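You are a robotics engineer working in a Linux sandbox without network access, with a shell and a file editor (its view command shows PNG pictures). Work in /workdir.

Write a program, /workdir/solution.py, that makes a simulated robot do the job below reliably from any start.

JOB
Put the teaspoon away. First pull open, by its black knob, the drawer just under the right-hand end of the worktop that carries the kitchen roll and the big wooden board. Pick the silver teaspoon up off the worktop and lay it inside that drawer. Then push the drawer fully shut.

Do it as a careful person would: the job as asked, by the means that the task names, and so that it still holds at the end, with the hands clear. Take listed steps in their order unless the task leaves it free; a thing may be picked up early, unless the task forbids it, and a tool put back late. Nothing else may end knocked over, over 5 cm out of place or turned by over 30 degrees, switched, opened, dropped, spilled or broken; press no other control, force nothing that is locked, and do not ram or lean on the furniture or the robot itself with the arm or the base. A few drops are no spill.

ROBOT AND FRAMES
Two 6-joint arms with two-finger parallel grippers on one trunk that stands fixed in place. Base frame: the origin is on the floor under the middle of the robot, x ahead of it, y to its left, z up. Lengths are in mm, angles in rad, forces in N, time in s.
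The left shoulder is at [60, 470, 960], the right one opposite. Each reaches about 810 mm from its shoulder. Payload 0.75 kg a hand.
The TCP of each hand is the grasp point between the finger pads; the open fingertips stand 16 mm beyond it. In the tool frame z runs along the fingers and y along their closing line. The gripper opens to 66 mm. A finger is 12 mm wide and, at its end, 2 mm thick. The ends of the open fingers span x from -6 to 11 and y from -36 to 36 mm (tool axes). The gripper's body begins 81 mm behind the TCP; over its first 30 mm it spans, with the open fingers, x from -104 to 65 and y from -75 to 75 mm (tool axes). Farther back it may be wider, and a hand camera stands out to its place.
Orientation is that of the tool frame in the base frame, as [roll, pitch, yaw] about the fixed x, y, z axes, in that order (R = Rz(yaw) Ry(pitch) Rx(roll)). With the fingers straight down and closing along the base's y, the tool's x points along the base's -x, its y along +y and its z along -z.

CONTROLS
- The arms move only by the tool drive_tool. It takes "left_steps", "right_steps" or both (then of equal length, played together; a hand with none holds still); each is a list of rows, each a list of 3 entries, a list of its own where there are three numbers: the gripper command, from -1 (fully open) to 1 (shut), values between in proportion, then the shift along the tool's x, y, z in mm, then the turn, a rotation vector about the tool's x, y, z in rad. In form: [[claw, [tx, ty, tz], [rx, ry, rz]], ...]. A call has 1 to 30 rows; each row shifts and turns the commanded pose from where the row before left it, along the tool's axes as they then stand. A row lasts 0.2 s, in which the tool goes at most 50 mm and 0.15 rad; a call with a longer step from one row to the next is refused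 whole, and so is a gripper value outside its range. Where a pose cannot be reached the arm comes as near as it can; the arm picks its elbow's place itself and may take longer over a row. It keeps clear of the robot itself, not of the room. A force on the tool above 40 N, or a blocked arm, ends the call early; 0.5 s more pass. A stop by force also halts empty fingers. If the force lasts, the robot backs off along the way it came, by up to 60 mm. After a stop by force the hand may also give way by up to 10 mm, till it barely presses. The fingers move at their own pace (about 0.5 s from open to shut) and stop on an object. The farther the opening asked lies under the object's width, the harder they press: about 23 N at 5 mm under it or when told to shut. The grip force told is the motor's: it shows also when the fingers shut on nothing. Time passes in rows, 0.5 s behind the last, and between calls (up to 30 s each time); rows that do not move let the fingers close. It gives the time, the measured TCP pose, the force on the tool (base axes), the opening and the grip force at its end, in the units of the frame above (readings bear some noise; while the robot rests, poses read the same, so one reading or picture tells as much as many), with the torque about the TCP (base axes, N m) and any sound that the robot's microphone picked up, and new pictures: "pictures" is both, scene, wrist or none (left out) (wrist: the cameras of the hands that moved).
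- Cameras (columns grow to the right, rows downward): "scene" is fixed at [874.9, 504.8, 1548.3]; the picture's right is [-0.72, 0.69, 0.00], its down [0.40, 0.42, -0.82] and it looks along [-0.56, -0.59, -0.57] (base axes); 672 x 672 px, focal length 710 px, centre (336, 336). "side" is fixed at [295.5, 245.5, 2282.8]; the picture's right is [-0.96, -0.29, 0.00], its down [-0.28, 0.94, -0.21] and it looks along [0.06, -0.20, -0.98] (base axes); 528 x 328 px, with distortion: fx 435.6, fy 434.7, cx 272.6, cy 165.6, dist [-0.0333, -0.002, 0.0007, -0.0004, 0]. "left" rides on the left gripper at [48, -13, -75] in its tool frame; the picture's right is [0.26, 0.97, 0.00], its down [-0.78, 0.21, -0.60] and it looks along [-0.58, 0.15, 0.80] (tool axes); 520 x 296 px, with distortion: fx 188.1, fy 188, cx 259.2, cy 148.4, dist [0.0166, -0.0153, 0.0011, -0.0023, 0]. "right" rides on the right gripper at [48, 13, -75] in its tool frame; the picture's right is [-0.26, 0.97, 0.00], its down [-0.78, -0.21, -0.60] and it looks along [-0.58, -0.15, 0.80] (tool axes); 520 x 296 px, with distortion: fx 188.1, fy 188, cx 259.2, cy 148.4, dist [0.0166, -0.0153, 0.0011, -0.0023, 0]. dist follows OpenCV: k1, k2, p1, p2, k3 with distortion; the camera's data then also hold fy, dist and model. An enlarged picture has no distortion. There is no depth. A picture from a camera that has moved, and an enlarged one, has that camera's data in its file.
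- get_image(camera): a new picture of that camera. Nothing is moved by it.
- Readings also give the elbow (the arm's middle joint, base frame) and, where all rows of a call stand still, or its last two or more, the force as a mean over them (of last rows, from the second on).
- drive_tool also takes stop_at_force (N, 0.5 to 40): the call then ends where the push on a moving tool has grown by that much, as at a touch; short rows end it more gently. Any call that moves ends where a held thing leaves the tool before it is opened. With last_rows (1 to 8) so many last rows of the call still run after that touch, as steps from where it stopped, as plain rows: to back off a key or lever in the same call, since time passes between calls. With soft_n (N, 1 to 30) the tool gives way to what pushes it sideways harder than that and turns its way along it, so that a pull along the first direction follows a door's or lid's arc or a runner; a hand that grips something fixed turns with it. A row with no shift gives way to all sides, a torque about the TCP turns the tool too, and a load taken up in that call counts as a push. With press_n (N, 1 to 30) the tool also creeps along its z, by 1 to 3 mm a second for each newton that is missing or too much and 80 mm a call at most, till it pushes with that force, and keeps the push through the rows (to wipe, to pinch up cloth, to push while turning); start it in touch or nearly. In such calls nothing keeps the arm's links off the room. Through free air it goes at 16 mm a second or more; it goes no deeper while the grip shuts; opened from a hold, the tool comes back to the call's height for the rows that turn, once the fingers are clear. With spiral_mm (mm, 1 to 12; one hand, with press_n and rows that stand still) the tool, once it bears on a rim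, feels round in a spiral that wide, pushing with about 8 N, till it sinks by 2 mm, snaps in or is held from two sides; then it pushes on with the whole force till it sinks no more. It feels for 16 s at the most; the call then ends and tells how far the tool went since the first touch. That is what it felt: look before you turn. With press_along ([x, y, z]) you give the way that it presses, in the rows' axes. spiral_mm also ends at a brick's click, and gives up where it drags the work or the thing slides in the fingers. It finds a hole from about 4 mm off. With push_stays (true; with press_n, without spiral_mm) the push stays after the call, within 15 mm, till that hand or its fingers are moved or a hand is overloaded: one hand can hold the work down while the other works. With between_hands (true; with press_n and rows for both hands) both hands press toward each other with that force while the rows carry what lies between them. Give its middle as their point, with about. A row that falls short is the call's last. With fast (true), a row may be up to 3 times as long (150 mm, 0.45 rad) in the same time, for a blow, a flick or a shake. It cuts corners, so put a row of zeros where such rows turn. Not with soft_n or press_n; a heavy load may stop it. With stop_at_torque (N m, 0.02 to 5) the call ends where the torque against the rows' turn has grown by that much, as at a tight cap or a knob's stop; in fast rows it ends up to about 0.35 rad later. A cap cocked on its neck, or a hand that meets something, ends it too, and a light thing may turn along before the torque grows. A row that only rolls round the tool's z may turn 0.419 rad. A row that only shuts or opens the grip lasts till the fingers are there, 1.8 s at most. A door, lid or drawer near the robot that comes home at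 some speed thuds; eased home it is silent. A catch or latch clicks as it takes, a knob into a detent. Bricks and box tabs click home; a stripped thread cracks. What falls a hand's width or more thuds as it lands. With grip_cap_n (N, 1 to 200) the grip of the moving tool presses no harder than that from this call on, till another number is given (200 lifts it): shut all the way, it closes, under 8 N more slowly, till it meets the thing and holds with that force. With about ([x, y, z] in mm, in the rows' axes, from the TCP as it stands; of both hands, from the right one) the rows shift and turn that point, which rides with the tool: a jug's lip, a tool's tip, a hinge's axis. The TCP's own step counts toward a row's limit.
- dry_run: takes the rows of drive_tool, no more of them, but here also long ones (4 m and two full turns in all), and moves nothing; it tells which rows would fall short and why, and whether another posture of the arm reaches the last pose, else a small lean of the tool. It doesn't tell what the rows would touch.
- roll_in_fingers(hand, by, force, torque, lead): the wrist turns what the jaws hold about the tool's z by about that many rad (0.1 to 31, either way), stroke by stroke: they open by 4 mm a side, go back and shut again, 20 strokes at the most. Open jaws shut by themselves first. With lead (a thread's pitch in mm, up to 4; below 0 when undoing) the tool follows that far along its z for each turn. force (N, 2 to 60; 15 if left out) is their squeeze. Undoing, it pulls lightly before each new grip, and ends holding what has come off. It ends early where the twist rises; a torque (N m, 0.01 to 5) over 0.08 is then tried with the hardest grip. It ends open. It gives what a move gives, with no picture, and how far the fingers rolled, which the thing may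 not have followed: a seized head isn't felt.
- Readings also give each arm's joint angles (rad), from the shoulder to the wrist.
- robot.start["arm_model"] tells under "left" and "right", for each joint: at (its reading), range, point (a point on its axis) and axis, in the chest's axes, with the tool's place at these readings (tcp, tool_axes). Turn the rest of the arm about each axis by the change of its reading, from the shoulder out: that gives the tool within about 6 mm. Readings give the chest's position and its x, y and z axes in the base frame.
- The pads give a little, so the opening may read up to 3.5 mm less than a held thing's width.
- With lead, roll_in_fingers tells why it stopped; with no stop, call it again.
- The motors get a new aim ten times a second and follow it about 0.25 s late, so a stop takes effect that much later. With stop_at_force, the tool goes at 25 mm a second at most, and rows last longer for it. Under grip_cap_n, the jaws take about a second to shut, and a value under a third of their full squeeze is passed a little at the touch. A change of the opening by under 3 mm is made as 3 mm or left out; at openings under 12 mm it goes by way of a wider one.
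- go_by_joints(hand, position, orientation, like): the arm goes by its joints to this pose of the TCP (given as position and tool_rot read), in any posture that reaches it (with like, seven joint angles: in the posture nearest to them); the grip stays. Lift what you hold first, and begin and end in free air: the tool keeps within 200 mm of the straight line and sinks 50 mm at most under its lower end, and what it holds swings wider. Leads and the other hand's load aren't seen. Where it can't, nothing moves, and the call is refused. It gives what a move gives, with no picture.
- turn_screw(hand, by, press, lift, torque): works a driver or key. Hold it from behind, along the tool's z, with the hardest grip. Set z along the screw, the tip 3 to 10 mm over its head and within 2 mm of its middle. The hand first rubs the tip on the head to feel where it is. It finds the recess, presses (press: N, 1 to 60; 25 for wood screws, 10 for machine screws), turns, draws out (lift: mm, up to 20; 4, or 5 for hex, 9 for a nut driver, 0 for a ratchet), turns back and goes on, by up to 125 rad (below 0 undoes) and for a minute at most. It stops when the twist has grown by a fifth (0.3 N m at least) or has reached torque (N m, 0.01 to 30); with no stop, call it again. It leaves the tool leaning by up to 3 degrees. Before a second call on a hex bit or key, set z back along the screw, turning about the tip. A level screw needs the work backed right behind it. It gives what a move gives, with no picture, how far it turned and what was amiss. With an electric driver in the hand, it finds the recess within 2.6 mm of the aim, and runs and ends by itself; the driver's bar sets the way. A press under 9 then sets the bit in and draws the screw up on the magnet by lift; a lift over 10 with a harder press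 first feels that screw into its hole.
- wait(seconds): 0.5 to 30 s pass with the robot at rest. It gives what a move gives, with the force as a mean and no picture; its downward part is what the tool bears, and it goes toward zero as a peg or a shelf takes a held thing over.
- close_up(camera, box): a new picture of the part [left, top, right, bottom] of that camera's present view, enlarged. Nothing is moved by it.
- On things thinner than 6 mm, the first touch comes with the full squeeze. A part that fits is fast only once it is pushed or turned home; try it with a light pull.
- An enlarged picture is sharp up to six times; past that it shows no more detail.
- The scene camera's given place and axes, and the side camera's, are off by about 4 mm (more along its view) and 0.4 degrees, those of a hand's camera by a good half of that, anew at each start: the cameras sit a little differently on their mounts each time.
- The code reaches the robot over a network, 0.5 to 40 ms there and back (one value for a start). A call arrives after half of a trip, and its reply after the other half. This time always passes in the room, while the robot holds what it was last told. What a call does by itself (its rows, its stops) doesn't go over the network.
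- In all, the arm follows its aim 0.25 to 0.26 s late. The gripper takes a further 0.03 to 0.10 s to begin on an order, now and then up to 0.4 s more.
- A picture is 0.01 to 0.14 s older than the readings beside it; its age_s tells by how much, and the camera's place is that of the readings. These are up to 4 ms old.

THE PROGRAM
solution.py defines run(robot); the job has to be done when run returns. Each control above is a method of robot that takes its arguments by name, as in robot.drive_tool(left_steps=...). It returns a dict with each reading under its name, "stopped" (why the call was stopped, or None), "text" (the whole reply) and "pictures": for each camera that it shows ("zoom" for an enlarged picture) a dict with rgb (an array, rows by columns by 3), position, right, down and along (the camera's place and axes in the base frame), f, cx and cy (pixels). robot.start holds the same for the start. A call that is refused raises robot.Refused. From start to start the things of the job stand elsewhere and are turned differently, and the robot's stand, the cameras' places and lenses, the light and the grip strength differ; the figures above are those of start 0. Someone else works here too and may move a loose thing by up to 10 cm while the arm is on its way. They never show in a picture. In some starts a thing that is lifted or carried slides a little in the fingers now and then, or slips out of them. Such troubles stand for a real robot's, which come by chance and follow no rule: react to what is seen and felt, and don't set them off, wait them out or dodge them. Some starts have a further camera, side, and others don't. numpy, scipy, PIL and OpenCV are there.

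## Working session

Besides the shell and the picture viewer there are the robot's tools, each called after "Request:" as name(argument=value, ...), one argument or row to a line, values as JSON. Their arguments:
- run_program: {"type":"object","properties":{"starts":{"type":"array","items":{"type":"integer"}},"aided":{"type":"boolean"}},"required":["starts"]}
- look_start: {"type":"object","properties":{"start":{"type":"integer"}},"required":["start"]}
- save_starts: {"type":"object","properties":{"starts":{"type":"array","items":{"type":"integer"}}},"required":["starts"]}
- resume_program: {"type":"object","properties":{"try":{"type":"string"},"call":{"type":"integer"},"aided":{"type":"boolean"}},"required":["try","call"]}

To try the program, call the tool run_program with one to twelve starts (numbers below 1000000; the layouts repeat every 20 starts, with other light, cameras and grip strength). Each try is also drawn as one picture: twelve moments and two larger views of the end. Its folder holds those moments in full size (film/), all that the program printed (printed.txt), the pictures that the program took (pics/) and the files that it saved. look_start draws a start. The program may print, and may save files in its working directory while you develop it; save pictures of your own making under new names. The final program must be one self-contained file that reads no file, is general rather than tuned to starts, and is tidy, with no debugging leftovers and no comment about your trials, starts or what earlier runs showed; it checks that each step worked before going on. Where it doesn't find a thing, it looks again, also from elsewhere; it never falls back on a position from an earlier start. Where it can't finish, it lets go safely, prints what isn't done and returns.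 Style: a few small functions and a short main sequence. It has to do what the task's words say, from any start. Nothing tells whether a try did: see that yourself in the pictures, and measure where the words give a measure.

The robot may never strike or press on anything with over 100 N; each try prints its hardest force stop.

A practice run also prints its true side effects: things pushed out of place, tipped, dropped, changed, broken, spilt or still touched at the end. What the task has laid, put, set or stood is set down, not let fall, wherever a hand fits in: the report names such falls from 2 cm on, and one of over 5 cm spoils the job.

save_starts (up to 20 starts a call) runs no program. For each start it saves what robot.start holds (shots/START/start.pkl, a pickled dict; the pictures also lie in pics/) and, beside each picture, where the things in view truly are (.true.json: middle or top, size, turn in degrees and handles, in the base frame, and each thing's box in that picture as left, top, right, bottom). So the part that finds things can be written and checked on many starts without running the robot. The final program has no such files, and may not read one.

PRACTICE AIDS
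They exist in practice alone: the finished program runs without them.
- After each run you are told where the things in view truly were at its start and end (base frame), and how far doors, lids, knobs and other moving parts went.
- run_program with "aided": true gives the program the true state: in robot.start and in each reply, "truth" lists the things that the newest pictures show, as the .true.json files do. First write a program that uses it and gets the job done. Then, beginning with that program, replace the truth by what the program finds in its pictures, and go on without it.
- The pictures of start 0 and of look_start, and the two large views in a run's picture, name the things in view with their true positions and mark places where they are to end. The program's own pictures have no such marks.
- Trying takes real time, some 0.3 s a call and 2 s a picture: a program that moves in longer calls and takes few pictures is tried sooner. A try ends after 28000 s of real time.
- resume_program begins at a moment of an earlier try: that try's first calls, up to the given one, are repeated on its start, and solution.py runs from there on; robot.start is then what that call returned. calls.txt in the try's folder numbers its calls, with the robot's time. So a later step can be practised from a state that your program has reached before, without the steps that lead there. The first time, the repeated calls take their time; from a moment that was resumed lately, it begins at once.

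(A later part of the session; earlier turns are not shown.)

View /workdir/m_scene0.png

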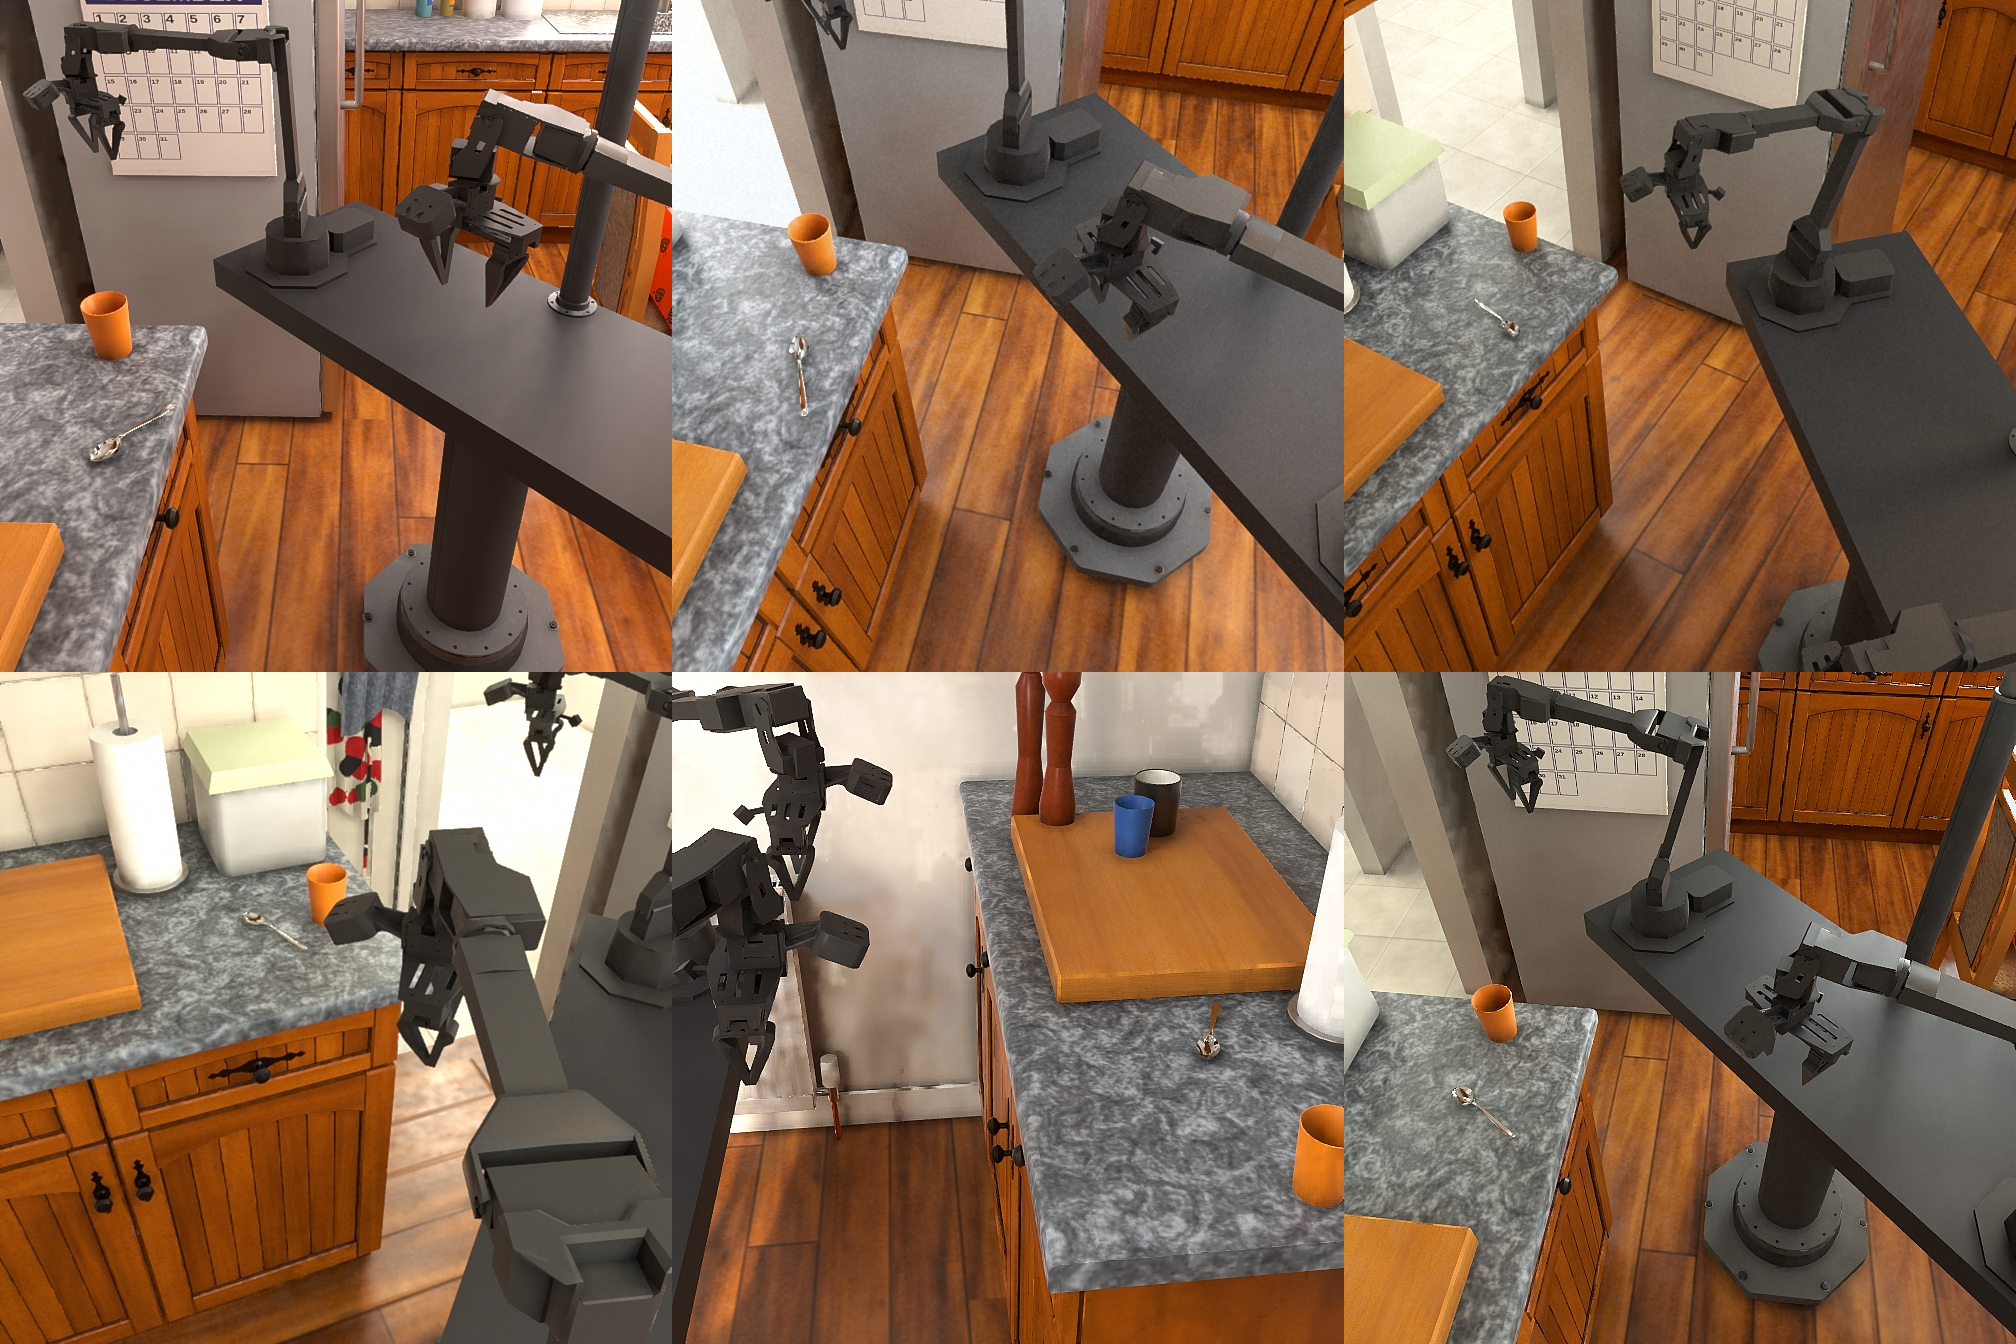

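View /workdir/m_side.png

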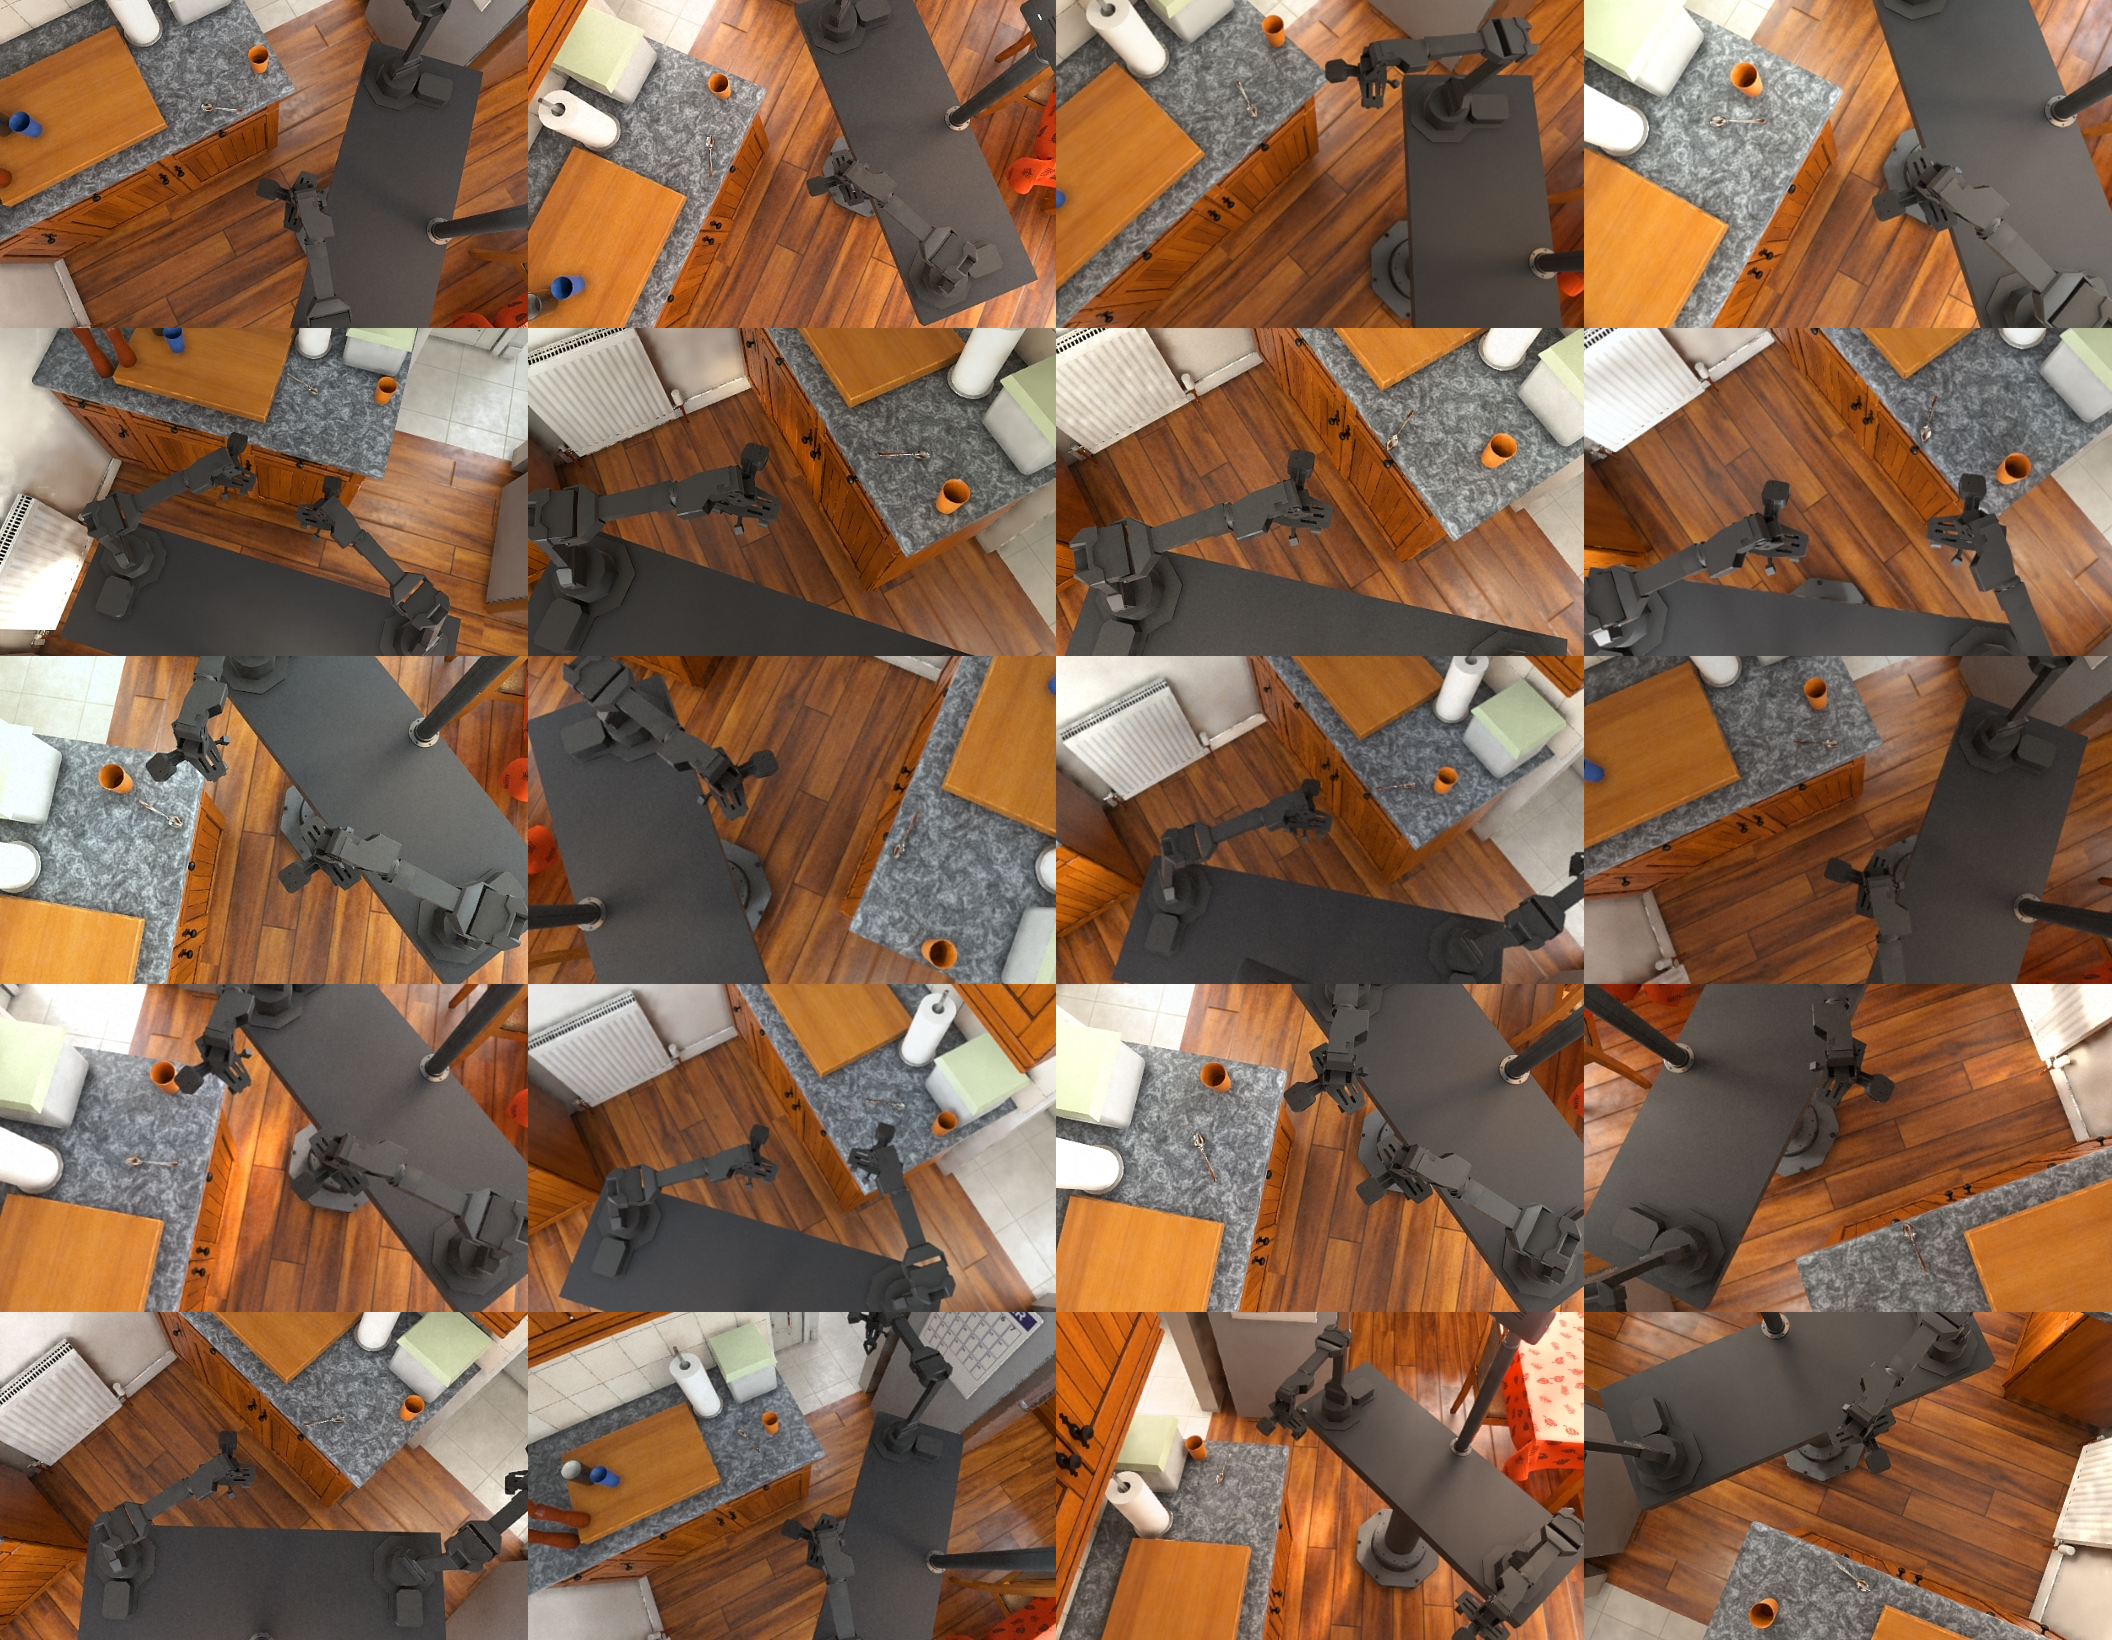

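View /workdir/m_scene6.png

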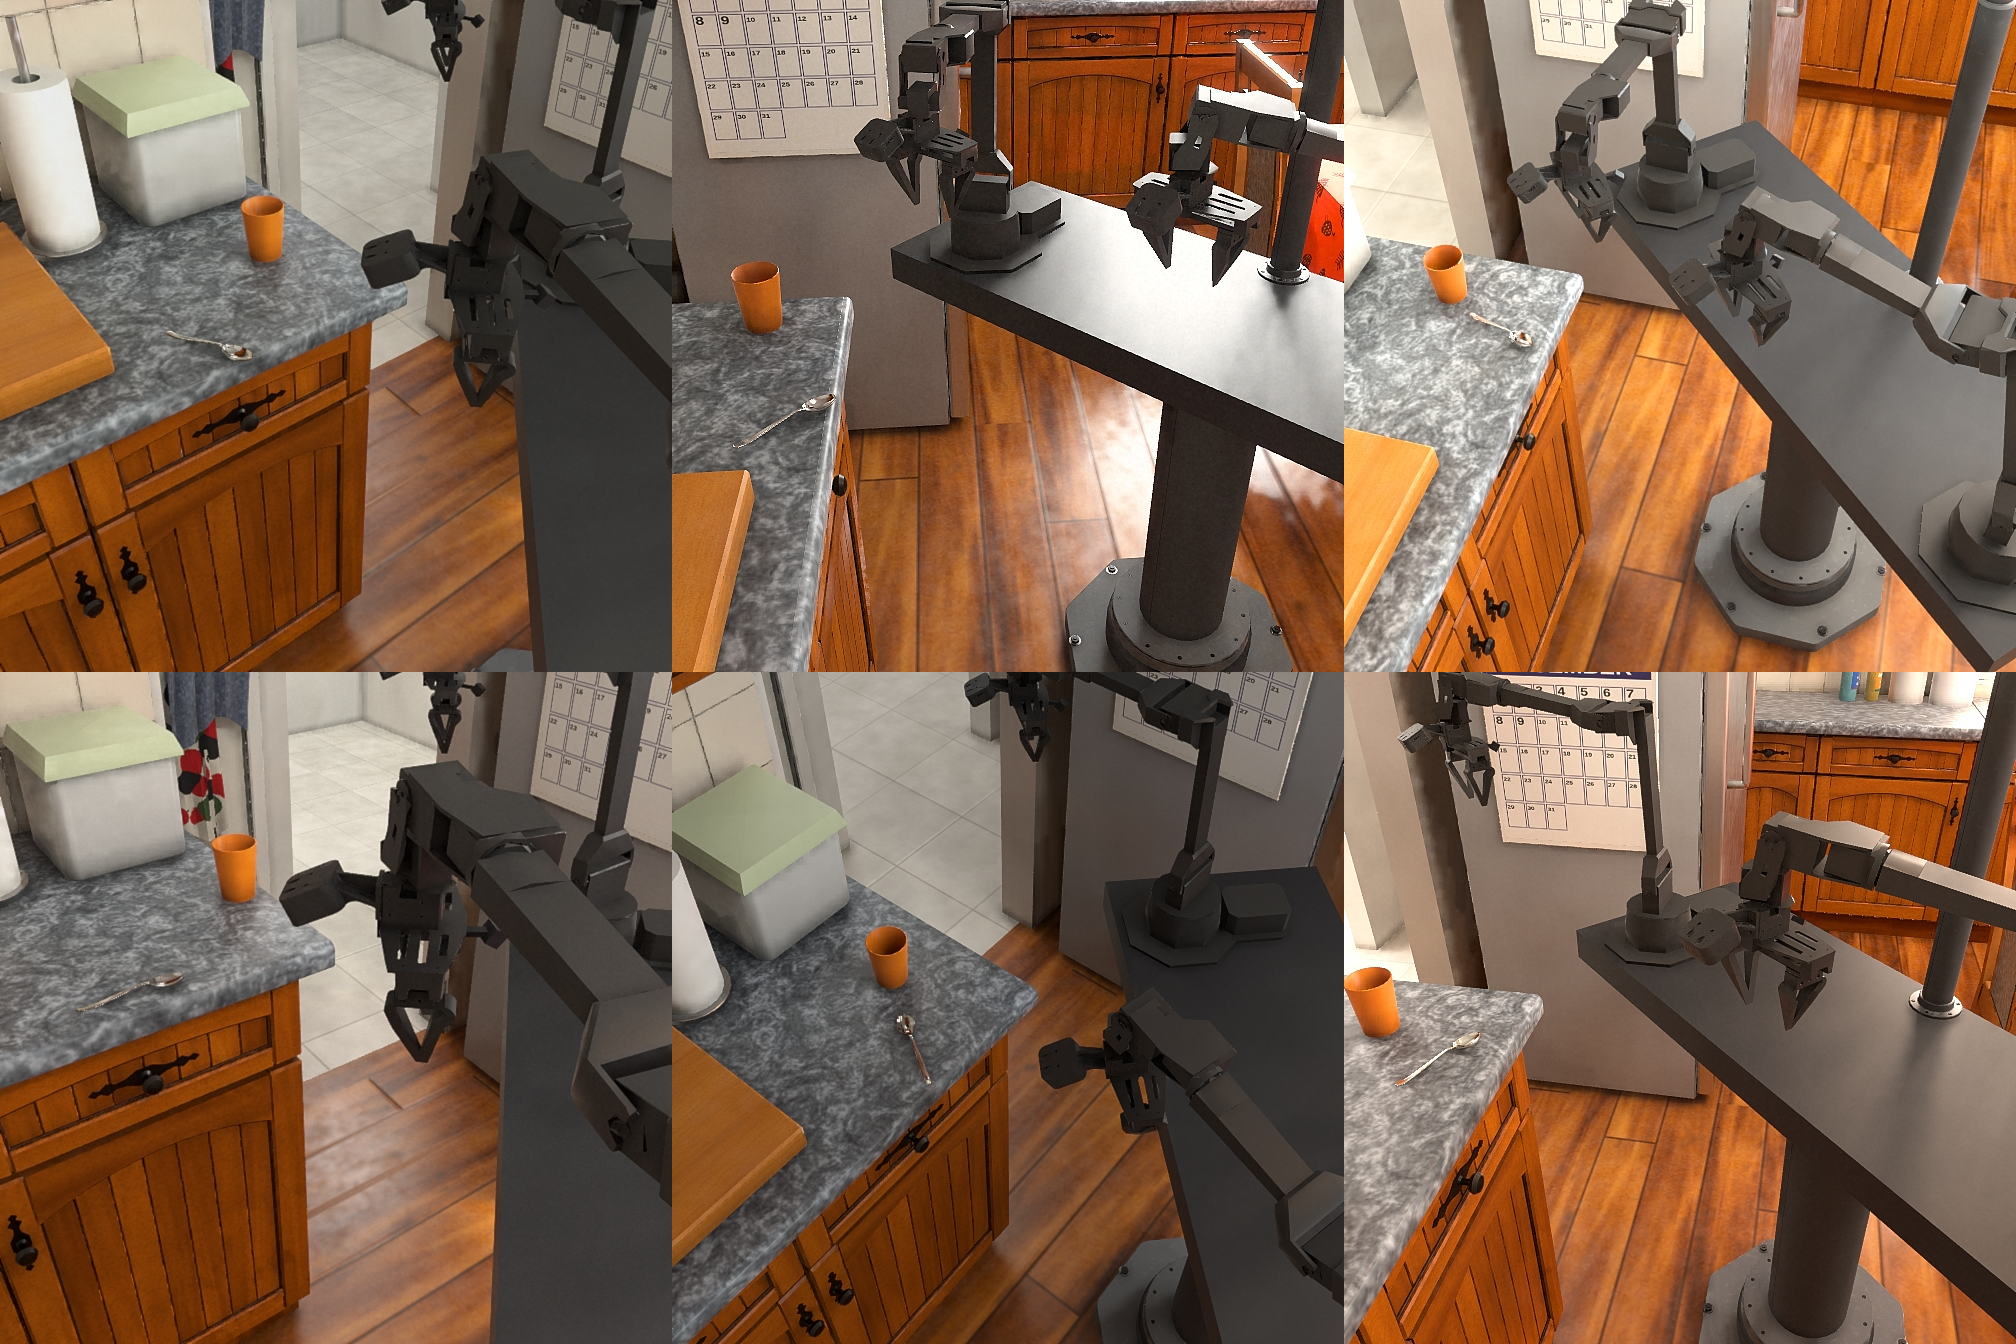

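View /workdir/m_scene12.png

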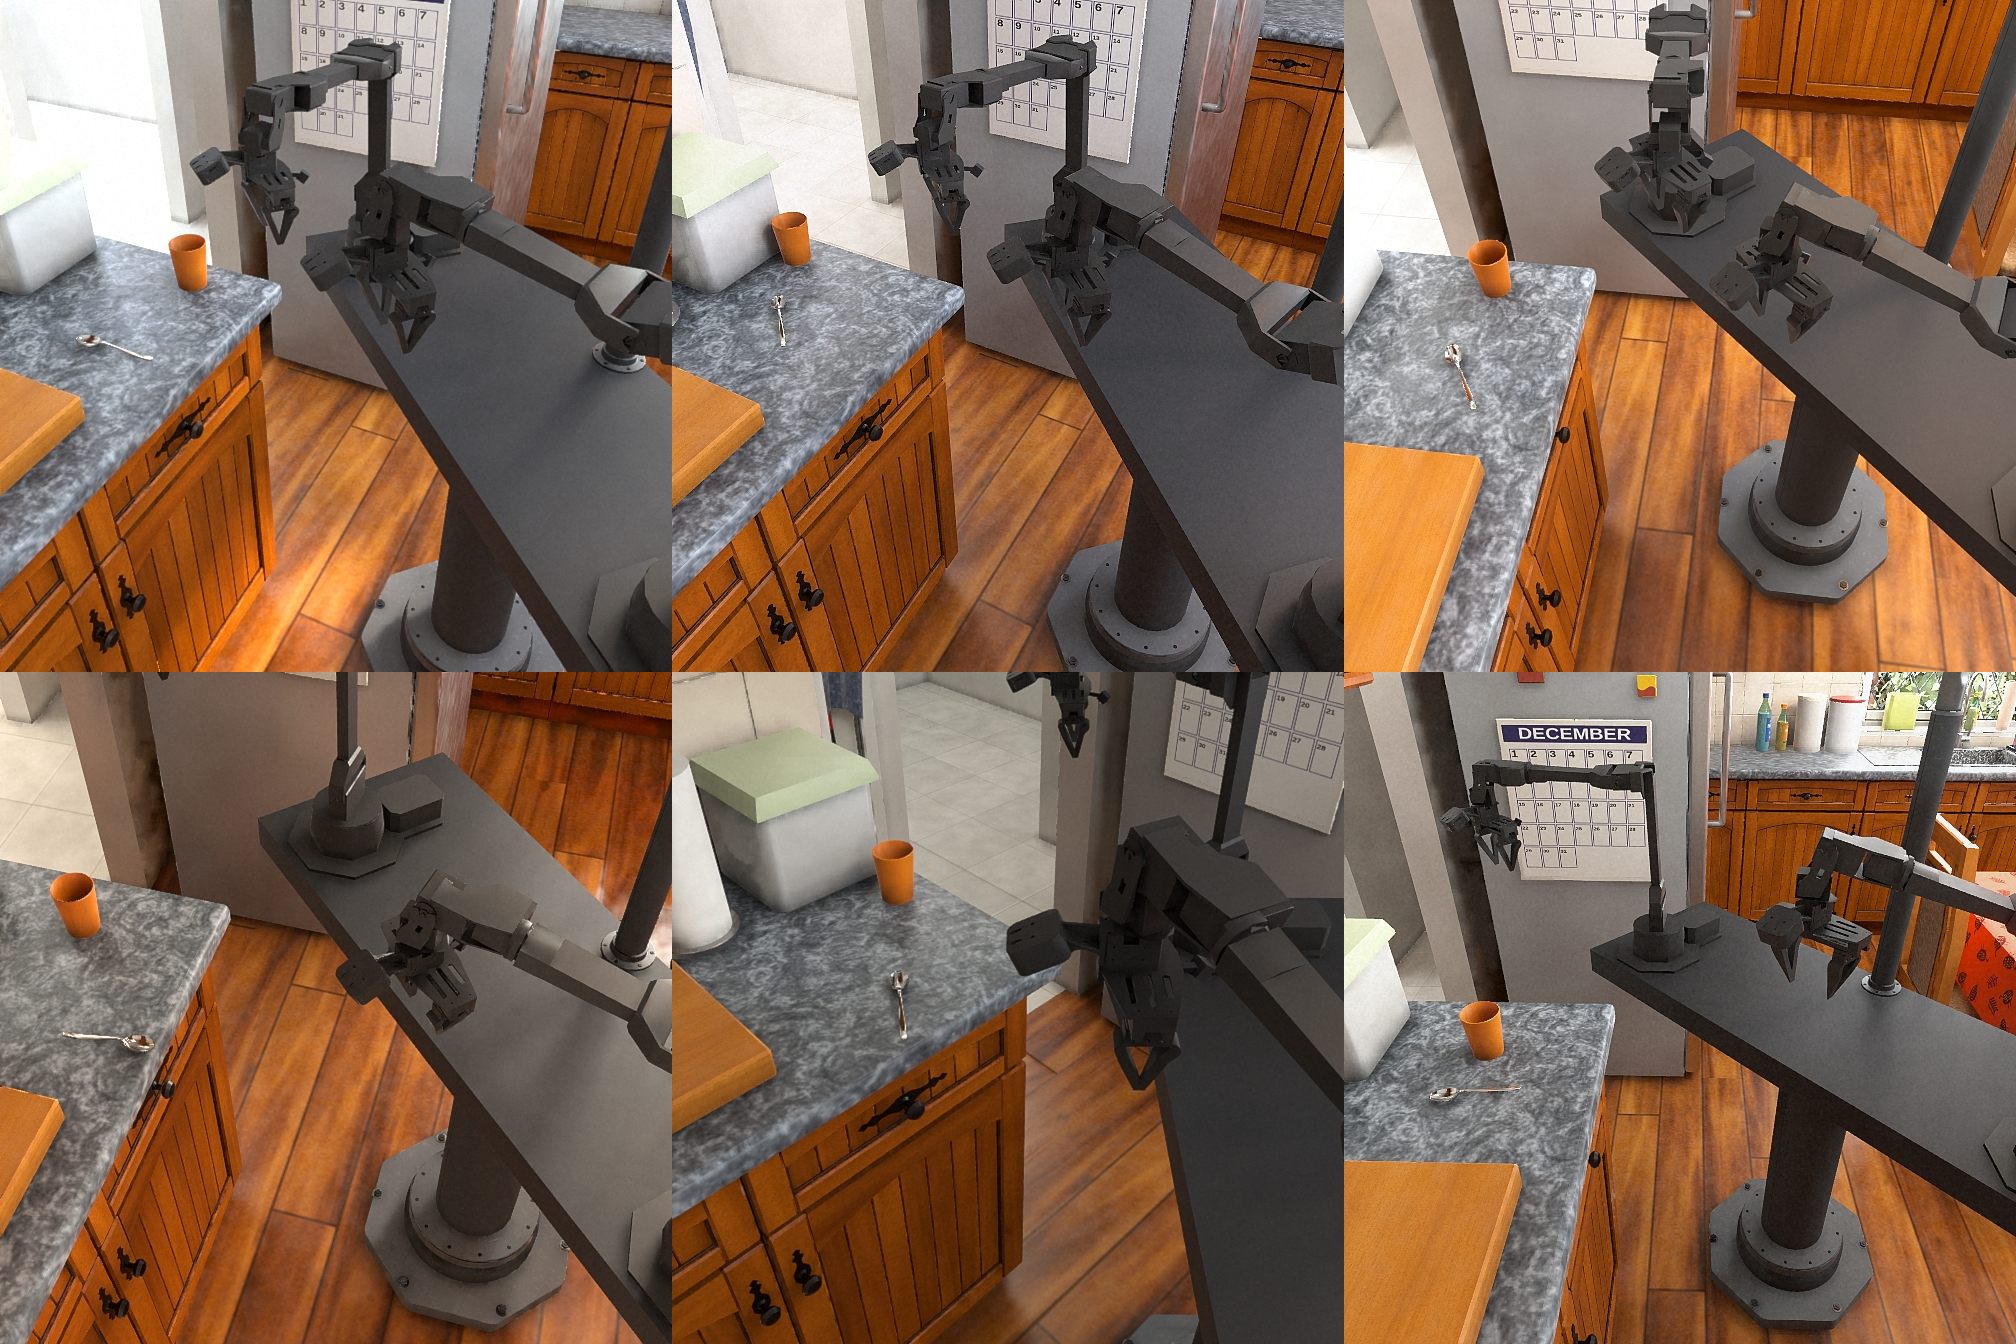

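Request:
save_starts(
  starts=[20,21,22,23,24,25,26,27,28,29,30,31,32,33,34,35,36,37,38,39],
)

```text
shots/20: start.pkl, pics/000_scene.true.json, pics/000_right.true.json, pics/000_left.true.json, pics/000_side.true.json
shots/21: start.pkl, pics/000_scene.true.json, pics/000_right.true.json, pics/000_left.true.json, pics/000_side.true.json
shots/22: start.pkl, pics/000_scene.true.json, pics/000_right.true.json, pics/000_left.true.json, pics/000_side.true.json
shots/23: start.pkl, pics/000_scene.true.json, pics/000_right.true.json, pics/000_left.true.json, pics/000_side.true.json
shots/24: start.pkl, pics/000_scene.true.json, pics/000_right.true.json, pics/000_left.true.json, pics/000_side.true.json
shots/25: start.pkl, pics/000_scene.true.json, pics/000_right.true.json, pics/000_left.true.json, pics/000_side.true.json
shots/26: start.pkl, pics/000_scene.true.json, pics/000_right.true.json, pics/000_left.true.json, pics/000_side.true.json
shots/27: start.pkl, pics/000_scene.true.json, pics/000_right.true.json, pics/000_left.true.json, pics/000_side.true.json
shots/28: start.pkl, pics/000_scene.true.json, pics/000_right.true.json, pics/000_left.true.json, pics/000_side.true.json
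shots/29: start.pkl, pics/000_scene.true.json, pics/000_right.true.json, pics/000_left.true.json, pics/000_side.true.json
shots/30: start.pkl, pics/000_scene.true.json, pics/000_right.true.json, pics/000_left.true.json, pics/000_side.true.json
shots/31: start.pkl, pics/000_scene.true.json, pics/000_right.true.json, pics/000_left.true.json, pics/000_side.true.json
shots/32: start.pkl, pics/000_scene.true.json, pics/000_right.true.json, pics/000_left.true.json, pics/000_side.true.json
shots/33: start.pkl, pics/000_scene.true.json, pics/000_right.true.json, pics/000_left.true.json, pics/000_side.true.json
shots/34: start.pkl, pics/000_scene.true.json, pics/000_right.true.json, pics/000_left.true.json, pics/000_side.true.json
shots/35: start.pkl, pics/000_scene.true.json, pics/000_right.true.json, pics/000_left.true.json, pics/000_side.true.json
shots/36: start.pkl, pics/000_scene.true.json, pics/000_right.true.json, pics/000_left.true.json, pics/000_side.true.json
shots/37: start.pkl, pics/000_scene.true.json, pics/000_right.true.json, pics/000_left.true.json, pics/000_side.true.json
shots/38: start.pkl, pics/000_scene.true.json, pics/000_right.true.json, pics/000_left.true.json, pics/000_side.true.json
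shots/39: start.pkl, pics/000_scene.true.json, pics/000_right.true.json, pics/000_left.true.json, pics/000_side.true.json
```

```bash
cd /workdir; python3 -c "
import pickle,json,numpy as np,glob
from PIL import Image
np.set_printoptions(precision=2,suppress=True,linewidth=200)
for j in range(20):
  for i in (j,j+20):
    s=pickle.load(open(f'shots/{i}/start.pkl','rb'))
    th={}
    for f in glob.glob(f'shots/{i}/pics/*.true.json'):
        for t in json.load(open(f))['things']: th[t['name']]=t
    d=th['cutlery drawer'];sp=th['teaspoon']
    k=np.array(d['handles'][0]);n=np.array(d['axis']);n=n/np.linalg.norm(n);u=np.array([-n[1],n[0],0])
    rel=lambda p:np.array([(np.array(p)-k)@u,-(np.array(p)-k)@n]).round()
    print(i,'side' in s['pictures'],'knob',k,n[:2],'spoon',rel(sp['centre']),sp['yaw'],'cup',rel(th['toddler beaker']['centre']) if 'toddler beaker' in th else None,'cam',s['pictures']['scene']['position'],s['pictures']['scene']['f'],'L',np.round(s['left_position']),'R',np.round(s['right_position']), set(th)-{'cutlery drawer','teaspoon','toddler beaker','magnetic planner'} or '')
"
```

```text
0 True knob [ 593. -119.  785.] [-0.71  0.71] spoon [32. 39.] 12.0 cup None cam [ 874.9  504.8 1548.3] 709.5 L [ 274.   97. 1116.] R [ 302. -743. 1066.] 
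20 True knob [ 593. -119.  785.] [-0.71  0.71] spoon [32. 39.] 12.0 cup [215. 119.] cam [ 507.1  747.1 1634.5] 824.0 L [ 274.   97. 1074.] R [ 354. -223. 1076.] 
1 True knob [ 593. -119.  785.] [-0.71  0.71] spoon [-0. 58.] -109.0 cup None cam [ 673.1  451.8 1714.5] 662.6 L [ 278.   86. 1075.] R [ 300. -745. 1063.] 
21 True knob [ 593. -119.  785.] [-0.71  0.71] spoon [-0. 58.] -109.0 cup [215. 117.] cam [ 398.   796.5 1545.7] 856.2 L [ 280.   79. 1099.] R [ 355. -222. 1076.] 
2 True knob [ 628. -366.  785.] [-0.71  0.71] spoon [ 52. 113.] 118.0 cup [253. 197.] cam [ 667.2  783.2 2144.2] 923.2 L [ 396.  470. 1097.] R [ 317. -421. 1102.] 
22 True knob [ 628. -366.  785.] [-0.71  0.71] spoon [ 52. 113.] 118.0 cup [253. 197.] cam [ 763.4  606.3 1814.8] 718.9 L [ 397.  470. 1135.] R [ 289. -426. 1140.] 
3 True knob [557. -13. 785.] [-0.71  0.71] spoon [ 81. 182.] -14.0 cup None cam [ 134.9  648.8 1598.7] 721.6 L [ 266.  117. 1099.] R [ 337. -708. 1062.] 
23 True knob [557. -13. 785.] [-0.71  0.71] spoon [ 81. 182.] -14.0 cup None cam [ 739.8  700.9 2022.5] 845.7 L [ 265.  117. 1076.] R [ 336. -708. 1061.] 
4 True knob [553.  35. 785.] [-1.  0.] spoon [-67. 253.] -113.0 cup None cam [ 444.  -827.1 1590.8] 923.2 L [ 303.  185. 1114.] R [ 277.  -84. 1064.] 
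24 True knob [553.  35. 785.] [-1.  0.] spoon [-67. 253.] -113.0 cup None cam [ 231.8 -723.2 1652.1] 692.7 L [ 269.  109. 1064.] R [ 280.  -72. 1064.] 
5 True knob [557. -83. 785.] [-0.71  0.71] spoon [ 46. 124.] -77.0 cup None cam [ 711.7  406.8 1754.7] 636.5 L [ 271.  103. 1075.] R [ 242. -668. 1114.] 
25 True knob [557. -83. 785.] [-0.71  0.71] spoon [ 46. 124.] -77.0 cup None cam [ 639.3  639.3 1533.1] 622.8 L [ 277.   86. 1114.] R [ 307. -738. 1066.] 
6 True knob [557. -83. 785.] [-0.71  0.71] spoon [-29.  42.] 160.0 cup None cam [ 335.   663.5 1549.8] 752.4 L [ 272.  101. 1075.] R [ 326. -720. 1092.] 
26 True knob [557. -83. 785.] [-0.71  0.71] spoon [-28.  42.] 160.0 cup None cam [ 309.   646.5 1571.5] 762.3 L [ 262.  125. 1076.] R [ 325. -720. 1064.] 
7 True knob [ 628. -225.  785.] [-0.71  0.71] spoon [-22.  50.] 170.0 cup [215. 113.] cam [1135.9  500.8 1583. ] 867.9 L [ 283.   63. 1074.] R [ 351. -306. 1077.] 
27 True knob [ 628. -225.  785.] [-0.71  0.71] spoon [-22.  50.] 170.0 cup None cam [ 616.   356.7 1741.6] 675.9 L [ 290.   22. 1074.] R [ 251. -774. 1094.] 
8 True knob [557. -83. 785.] [-0.71  0.71] spoon [122.  81.] 114.0 cup [185. 197.] cam [ 796.5  830.  2051.3] 923.2 L [ 267.  114. 1106.] R [ 353. -224. 1076.] 
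28 True knob [557. -83. 785.] [-0.71  0.71] spoon [122.  81.] 114.0 cup None cam [ 751.4  613.5 1513.1] 720.8 L [ 278.   85. 1101.] R [ 308. -738. 1061.] 
9 True knob [628. -83. 785.] [-0.71  0.71] spoon [ 4. 30.] -140.0 cup [244. 197.] cam [ 233.   661.3 1483.4] 802.4 L [ 270.  107. 1076.] R [ 322. -724. 1064.] 
29 True knob [628. -83. 785.] [-0.71  0.71] spoon [ 4. 30.] -140.0 cup [244. 197.] cam [ 456.1 1025.2 1843.3] 923.2 L [ 279.   81. 1075.] R [ 311. -171. 1076.] 
10 True knob [557. -83. 785.] [-0.71  0.71] spoon [68. 62.] -75.0 cup None cam [ 495.6  691.4 2039.6] 915.6 L [ 282.   68. 1074.] R [ 310. -735. 1063.] 
30 True knob [557. -83. 785.] [-0.71  0.71] spoon [68. 62.] -75.0 cup None cam [ 574.1  693.7 2027.6] 923.2 L [ 272.  101. 1075.] R [ 244. -665. 1120.] 
11 True knob [ 593. -119.  785.] [-0.71  0.71] spoon [98. 74.] -165.0 cup None cam [ 745.4  578.6 1527.8] 708.1 L [ 276.   91. 1075.] R [ 290. -754. 1100.] 
31 True knob [ 593. -119.  785.] [-0.71  0.71] spoon [98. 74.] -165.0 cup [160. 197.] cam [ 692.3  718.1 1638.2] 852.0 L [ 280.   78. 1074.] R [ 287. -208. 1154.] 
12 True knob [ 522. -119.  785.] [-0.71  0.71] spoon [ -7. 134.] -39.0 cup [215. 137.] cam [ 601.2  775.4 1622.7] 719.4 L [ 276.   89. 1075.] R [ 350. -230. 1076.] 
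32 True knob [ 522. -119.  785.] [-0.71  0.71] spoon [ -7. 134.] -39.0 cup [215. 137.] cam [ 117.   762.5 1935.1] 923.2 L [ 273.   98. 1105.] R [ 231. -678. 1123.] 
13 True knob [557. -83. 785.] [-0.71  0.71] spoon [ 45. 218.] -90.0 cup [215. 331.] cam [ 581.2  761.4 1661.7] 706.1 L [ 281.   72. 1075.] R [ 382. -256. 1076.] 
33 True knob [557. -83. 785.] [-0.71  0.71] spoon [ 45. 218.] -90.0 cup None cam [ 884.5  634.7 1706.8] 676.9 L [ 278.   86. 1110.] R [ 304. -182. 1076.] 
14 True knob [ 557. -154.  785.] [-0.71  0.71] spoon [ 10. 154.] -102.0 cup [215. 158.] cam [ 815.1  488.6 1832.8] 713.4 L [ 287.   48. 1074.] R [ 304. -183. 1127.] 
34 True knob [ 557. -154.  785.] [-0.71  0.71] spoon [ 10. 154.] -102.0 cup [215. 158.] cam [ 931.   600.3 1663.3] 725.3 L [ 289.   27. 1073.] R [ 282. -214. 1148.] 
15 True knob [ 557. -154.  785.] [-0.71  0.71] spoon [-21.  64.] 139.0 cup None cam [ 725.8  653.8 1974.5] 923.2 L [ 276.   89. 1075.] R [ 283. -755. 1106.] 
35 True knob [ 557. -154.  785.] [-0.71  0.71] spoon [-21.  64.] 139.0 cup [179. 197.] cam [ 891.   565.4 1722.4] 821.8 L [ 283.   63. 1074.] R [ 287. -209. 1125.] 
16 True knob [ 522. -119.  785.] [-0.71  0.71] spoon [40. 66.] -80.0 cup [215. 296.] cam [ 382.8  615.5 1590.7] 774.4 L [ 272.  100. 1110.] R [ 289. -753. 1063.] 
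36 True knob [ 522. -119.  785.] [-0.71  0.71] spoon [40. 66.] -80.0 cup [215. 296.] cam [ 753.3  498.6 1854.9] 807.7 L [ 278.   84. 1103.] R [ 304. -181. 1108.] 
17 True knob [557. -83. 785.] [-0.71  0.71] spoon [ 23. 185.] -31.0 cup None cam [ 909.   487.4 1556.7] 580.8 L [ 271.  105. 1108.] R [ 305. -740. 1063.] 
37 True knob [557. -83. 785.] [-0.71  0.71] spoon [ 23. 185.] -31.0 cup [132. 197.] cam [ 836.8  775.  2084.9] 909.3 L [ 283.   66. 1074.] R [ 352. -225. 1076.] 
18 True knob [ 557. -225.  785.] [-0.71  0.71] spoon [161. 219.] 37.0 cup [215. 328.] cam [ 587.8  704.7 1717.5] 707.0 L [ 396.  470. 1098.] R [ 380. -352. 1102.] 
38 True knob [ 557. -225.  785.] [-0.71  0.71] spoon [161. 218.] 37.0 cup None cam [ 300.5  557.4 1845.3] 877.0 L [ 300.  470. 1156.] R [ 313. -279. 1160.] 
19 True knob [557. -83. 785.] [-0.71  0.71] spoon [-30.  28.] 28.0 cup None cam [ 373.1  790.5 1956.8] 918.5 L [ 276.   90. 1075.] R [ 328. -719. 1097.] 
39 True knob [557. -83. 785.] [-0.71  0.71] spoon [-30.  28.] 28.0 cup None cam [ 336.6  571.6 1676.2] 719.7 L [ 269.  109. 1076.] R [ 328. -719. 1066.] 
```

```bash
mkdir -p /workdir/dev && cd /workdir/dev && cat > lib.py <<'EOF'
import pickle,json,glob,numpy as np,cv2
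from PIL import Image
np.set_printoptions(precision=2,suppress=True,linewidth=200)
def load(i):
    s=pickle.load(open(f'/workdir/shots/{i}/start.pkl','rb'))
    th={}
    for f in glob.glob(f'/workdir/shots/{i}/pics/*.true.json'):
        for t in json.load(open(f))['things']: th[t['name']]=t
    return s,th
def frame(th):
    d=th['cutlery drawer'];k=np.array(d['handles'][0]);n=np.array(d['axis']);n=n/np.linalg.norm(n);u=np.array([-n[1],n[0],0])
    return k,n,u
def project(p,P):
    d=np.asarray(P,float)-np.asarray(p['position'])
    z=d@np.asarray(p['along']);x=d@np.asarray(p['right'])/z;y=d@np.asarray(p['down'])/z
    if p.get('dist') is not None:
        k1,k2,p1,p2,k3=p['dist'];r2=x*x+y*y;g=1+k1*r2+k2*r2**2+k3*r2**3
        x,y=x*g+2*p1*x*y+p2*(r2+2*x*x),y*g+p1*(r2+2*y*y)+2*p2*x*y
    return np.stack([p['cx']+p['f']*x,p['cy']+p.get('fy',p['f'])*y],-1)
def ray(p,uv):
    uv=np.asarray(uv,float)
    K=np.array([[p['f'],0,p['cx']],[0,p.get('fy',p['f']),p['cy']],[0,0,1]])
    xy=cv2.undistortPoints(uv.reshape(-1,1,2),K,np.asarray(p.get('dist',np.zeros(5)),float)).reshape(uv.shape)
    d=xy[...,:1]*np.asarray(p['right'])+xy[...,1:]*np.asarray(p['down'])+np.asarray(p['along'])
    return d/np.linalg.norm(d,axis=-1,keepdims=True)
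def tri(ps,uvs):
    A=np.zeros((3,3));b=np.zeros(3)
    for p,uv in zip(ps,uvs):
        d=ray(p,uv);M=np.eye(3)-np.outer(d,d);A+=M;b+=M@np.asarray(p['position'])
    return np.linalg.solve(A,b)
def ortho(p,o,a,b,ra,rb,step=1.):
    A,B=np.meshgrid(np.arange(ra[0],ra[1],step),np.arange(rb[0],rb[1],step))
    uv=project(p,o+A[...,None]*a+B[...,None]*b).astype(np.float32)
    return cv2.remap(p['rgb'],uv[...,0]-.5,uv[...,1]-.5,cv2.INTER_LINEAR)
def save(name,im): Image.fromarray(np.ascontiguousarray(im).astype(np.uint8)).save('/workdir/dev/'+name)
def tile(ims,n):
    h=max(i.shape[0] for i in ims);w=max(i.shape[1] for i in ims)
    ims=[np.pad(i if i.ndim==3 else np.dstack([i]*3),((0,h-i.shape[0]+2),(0,w-i.shape[1]+2),(0,0))) for i in ims]
    while len(ims)%n: ims.append(ims[0]*0)
    return np.vstack([np.hstack(ims[k:k+n]) for k in range(0,len(ims),n)])
def grid(im,ra,rb,step,g=50):
    im=im.copy()
    for a in range(int(np.ceil(ra[0]/g))*g,ra[1],g):
        for b in range(int(np.ceil(rb[0]/g))*g,rb[1],g):
            cv2.drawMarker(im,(int((a-ra[0])/step),int((b-rb[0])/step)),(0,255,0) if (a or b) else (255,0,255),cv2.MARKER_CROSS,5)
        if a%100==0: cv2.putText(im,str(a),(int((a-ra[0])/step)-12,12),0,.4,(255,255,0))
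    for b in range(int(np.ceil(rb[0]/100))*100,rb[1],100): cv2.putText(im,str(b),(0,int((b-rb[0])/step)+4),0,.4,(255,255,0))
    return im
EOF
python3 -c "
from lib import *
ims=[]
for i,c in((3,'side'),(8,'side'),(12,'scene'),(4,'scene')):
    s,th=load(i);k,n,u=frame(th)
    ra,rb=(-400,400),(-600,100)
    ims.append(grid(ortho(s['pictures'][c],np.array([k[0],k[1],910]),u,n,ra,rb),ra,rb,1))
save('a.png',tile(ims,2))
ims=[]
for i,c in((3,'scene'),(6,'scene'),(9,'scene'),(16,'scene')):
    s,th=load(i);k,n,u=frame(th)
    ra,rb=(-400,400),(-150,250)
    ims.append(grid(ortho(s['pictures'][c],k-25*n,u,np.array([0,0,-1]),ra,rb),ra,rb,1))
save('b.png',tile(ims,2))
"
```

```text
(no output)
```

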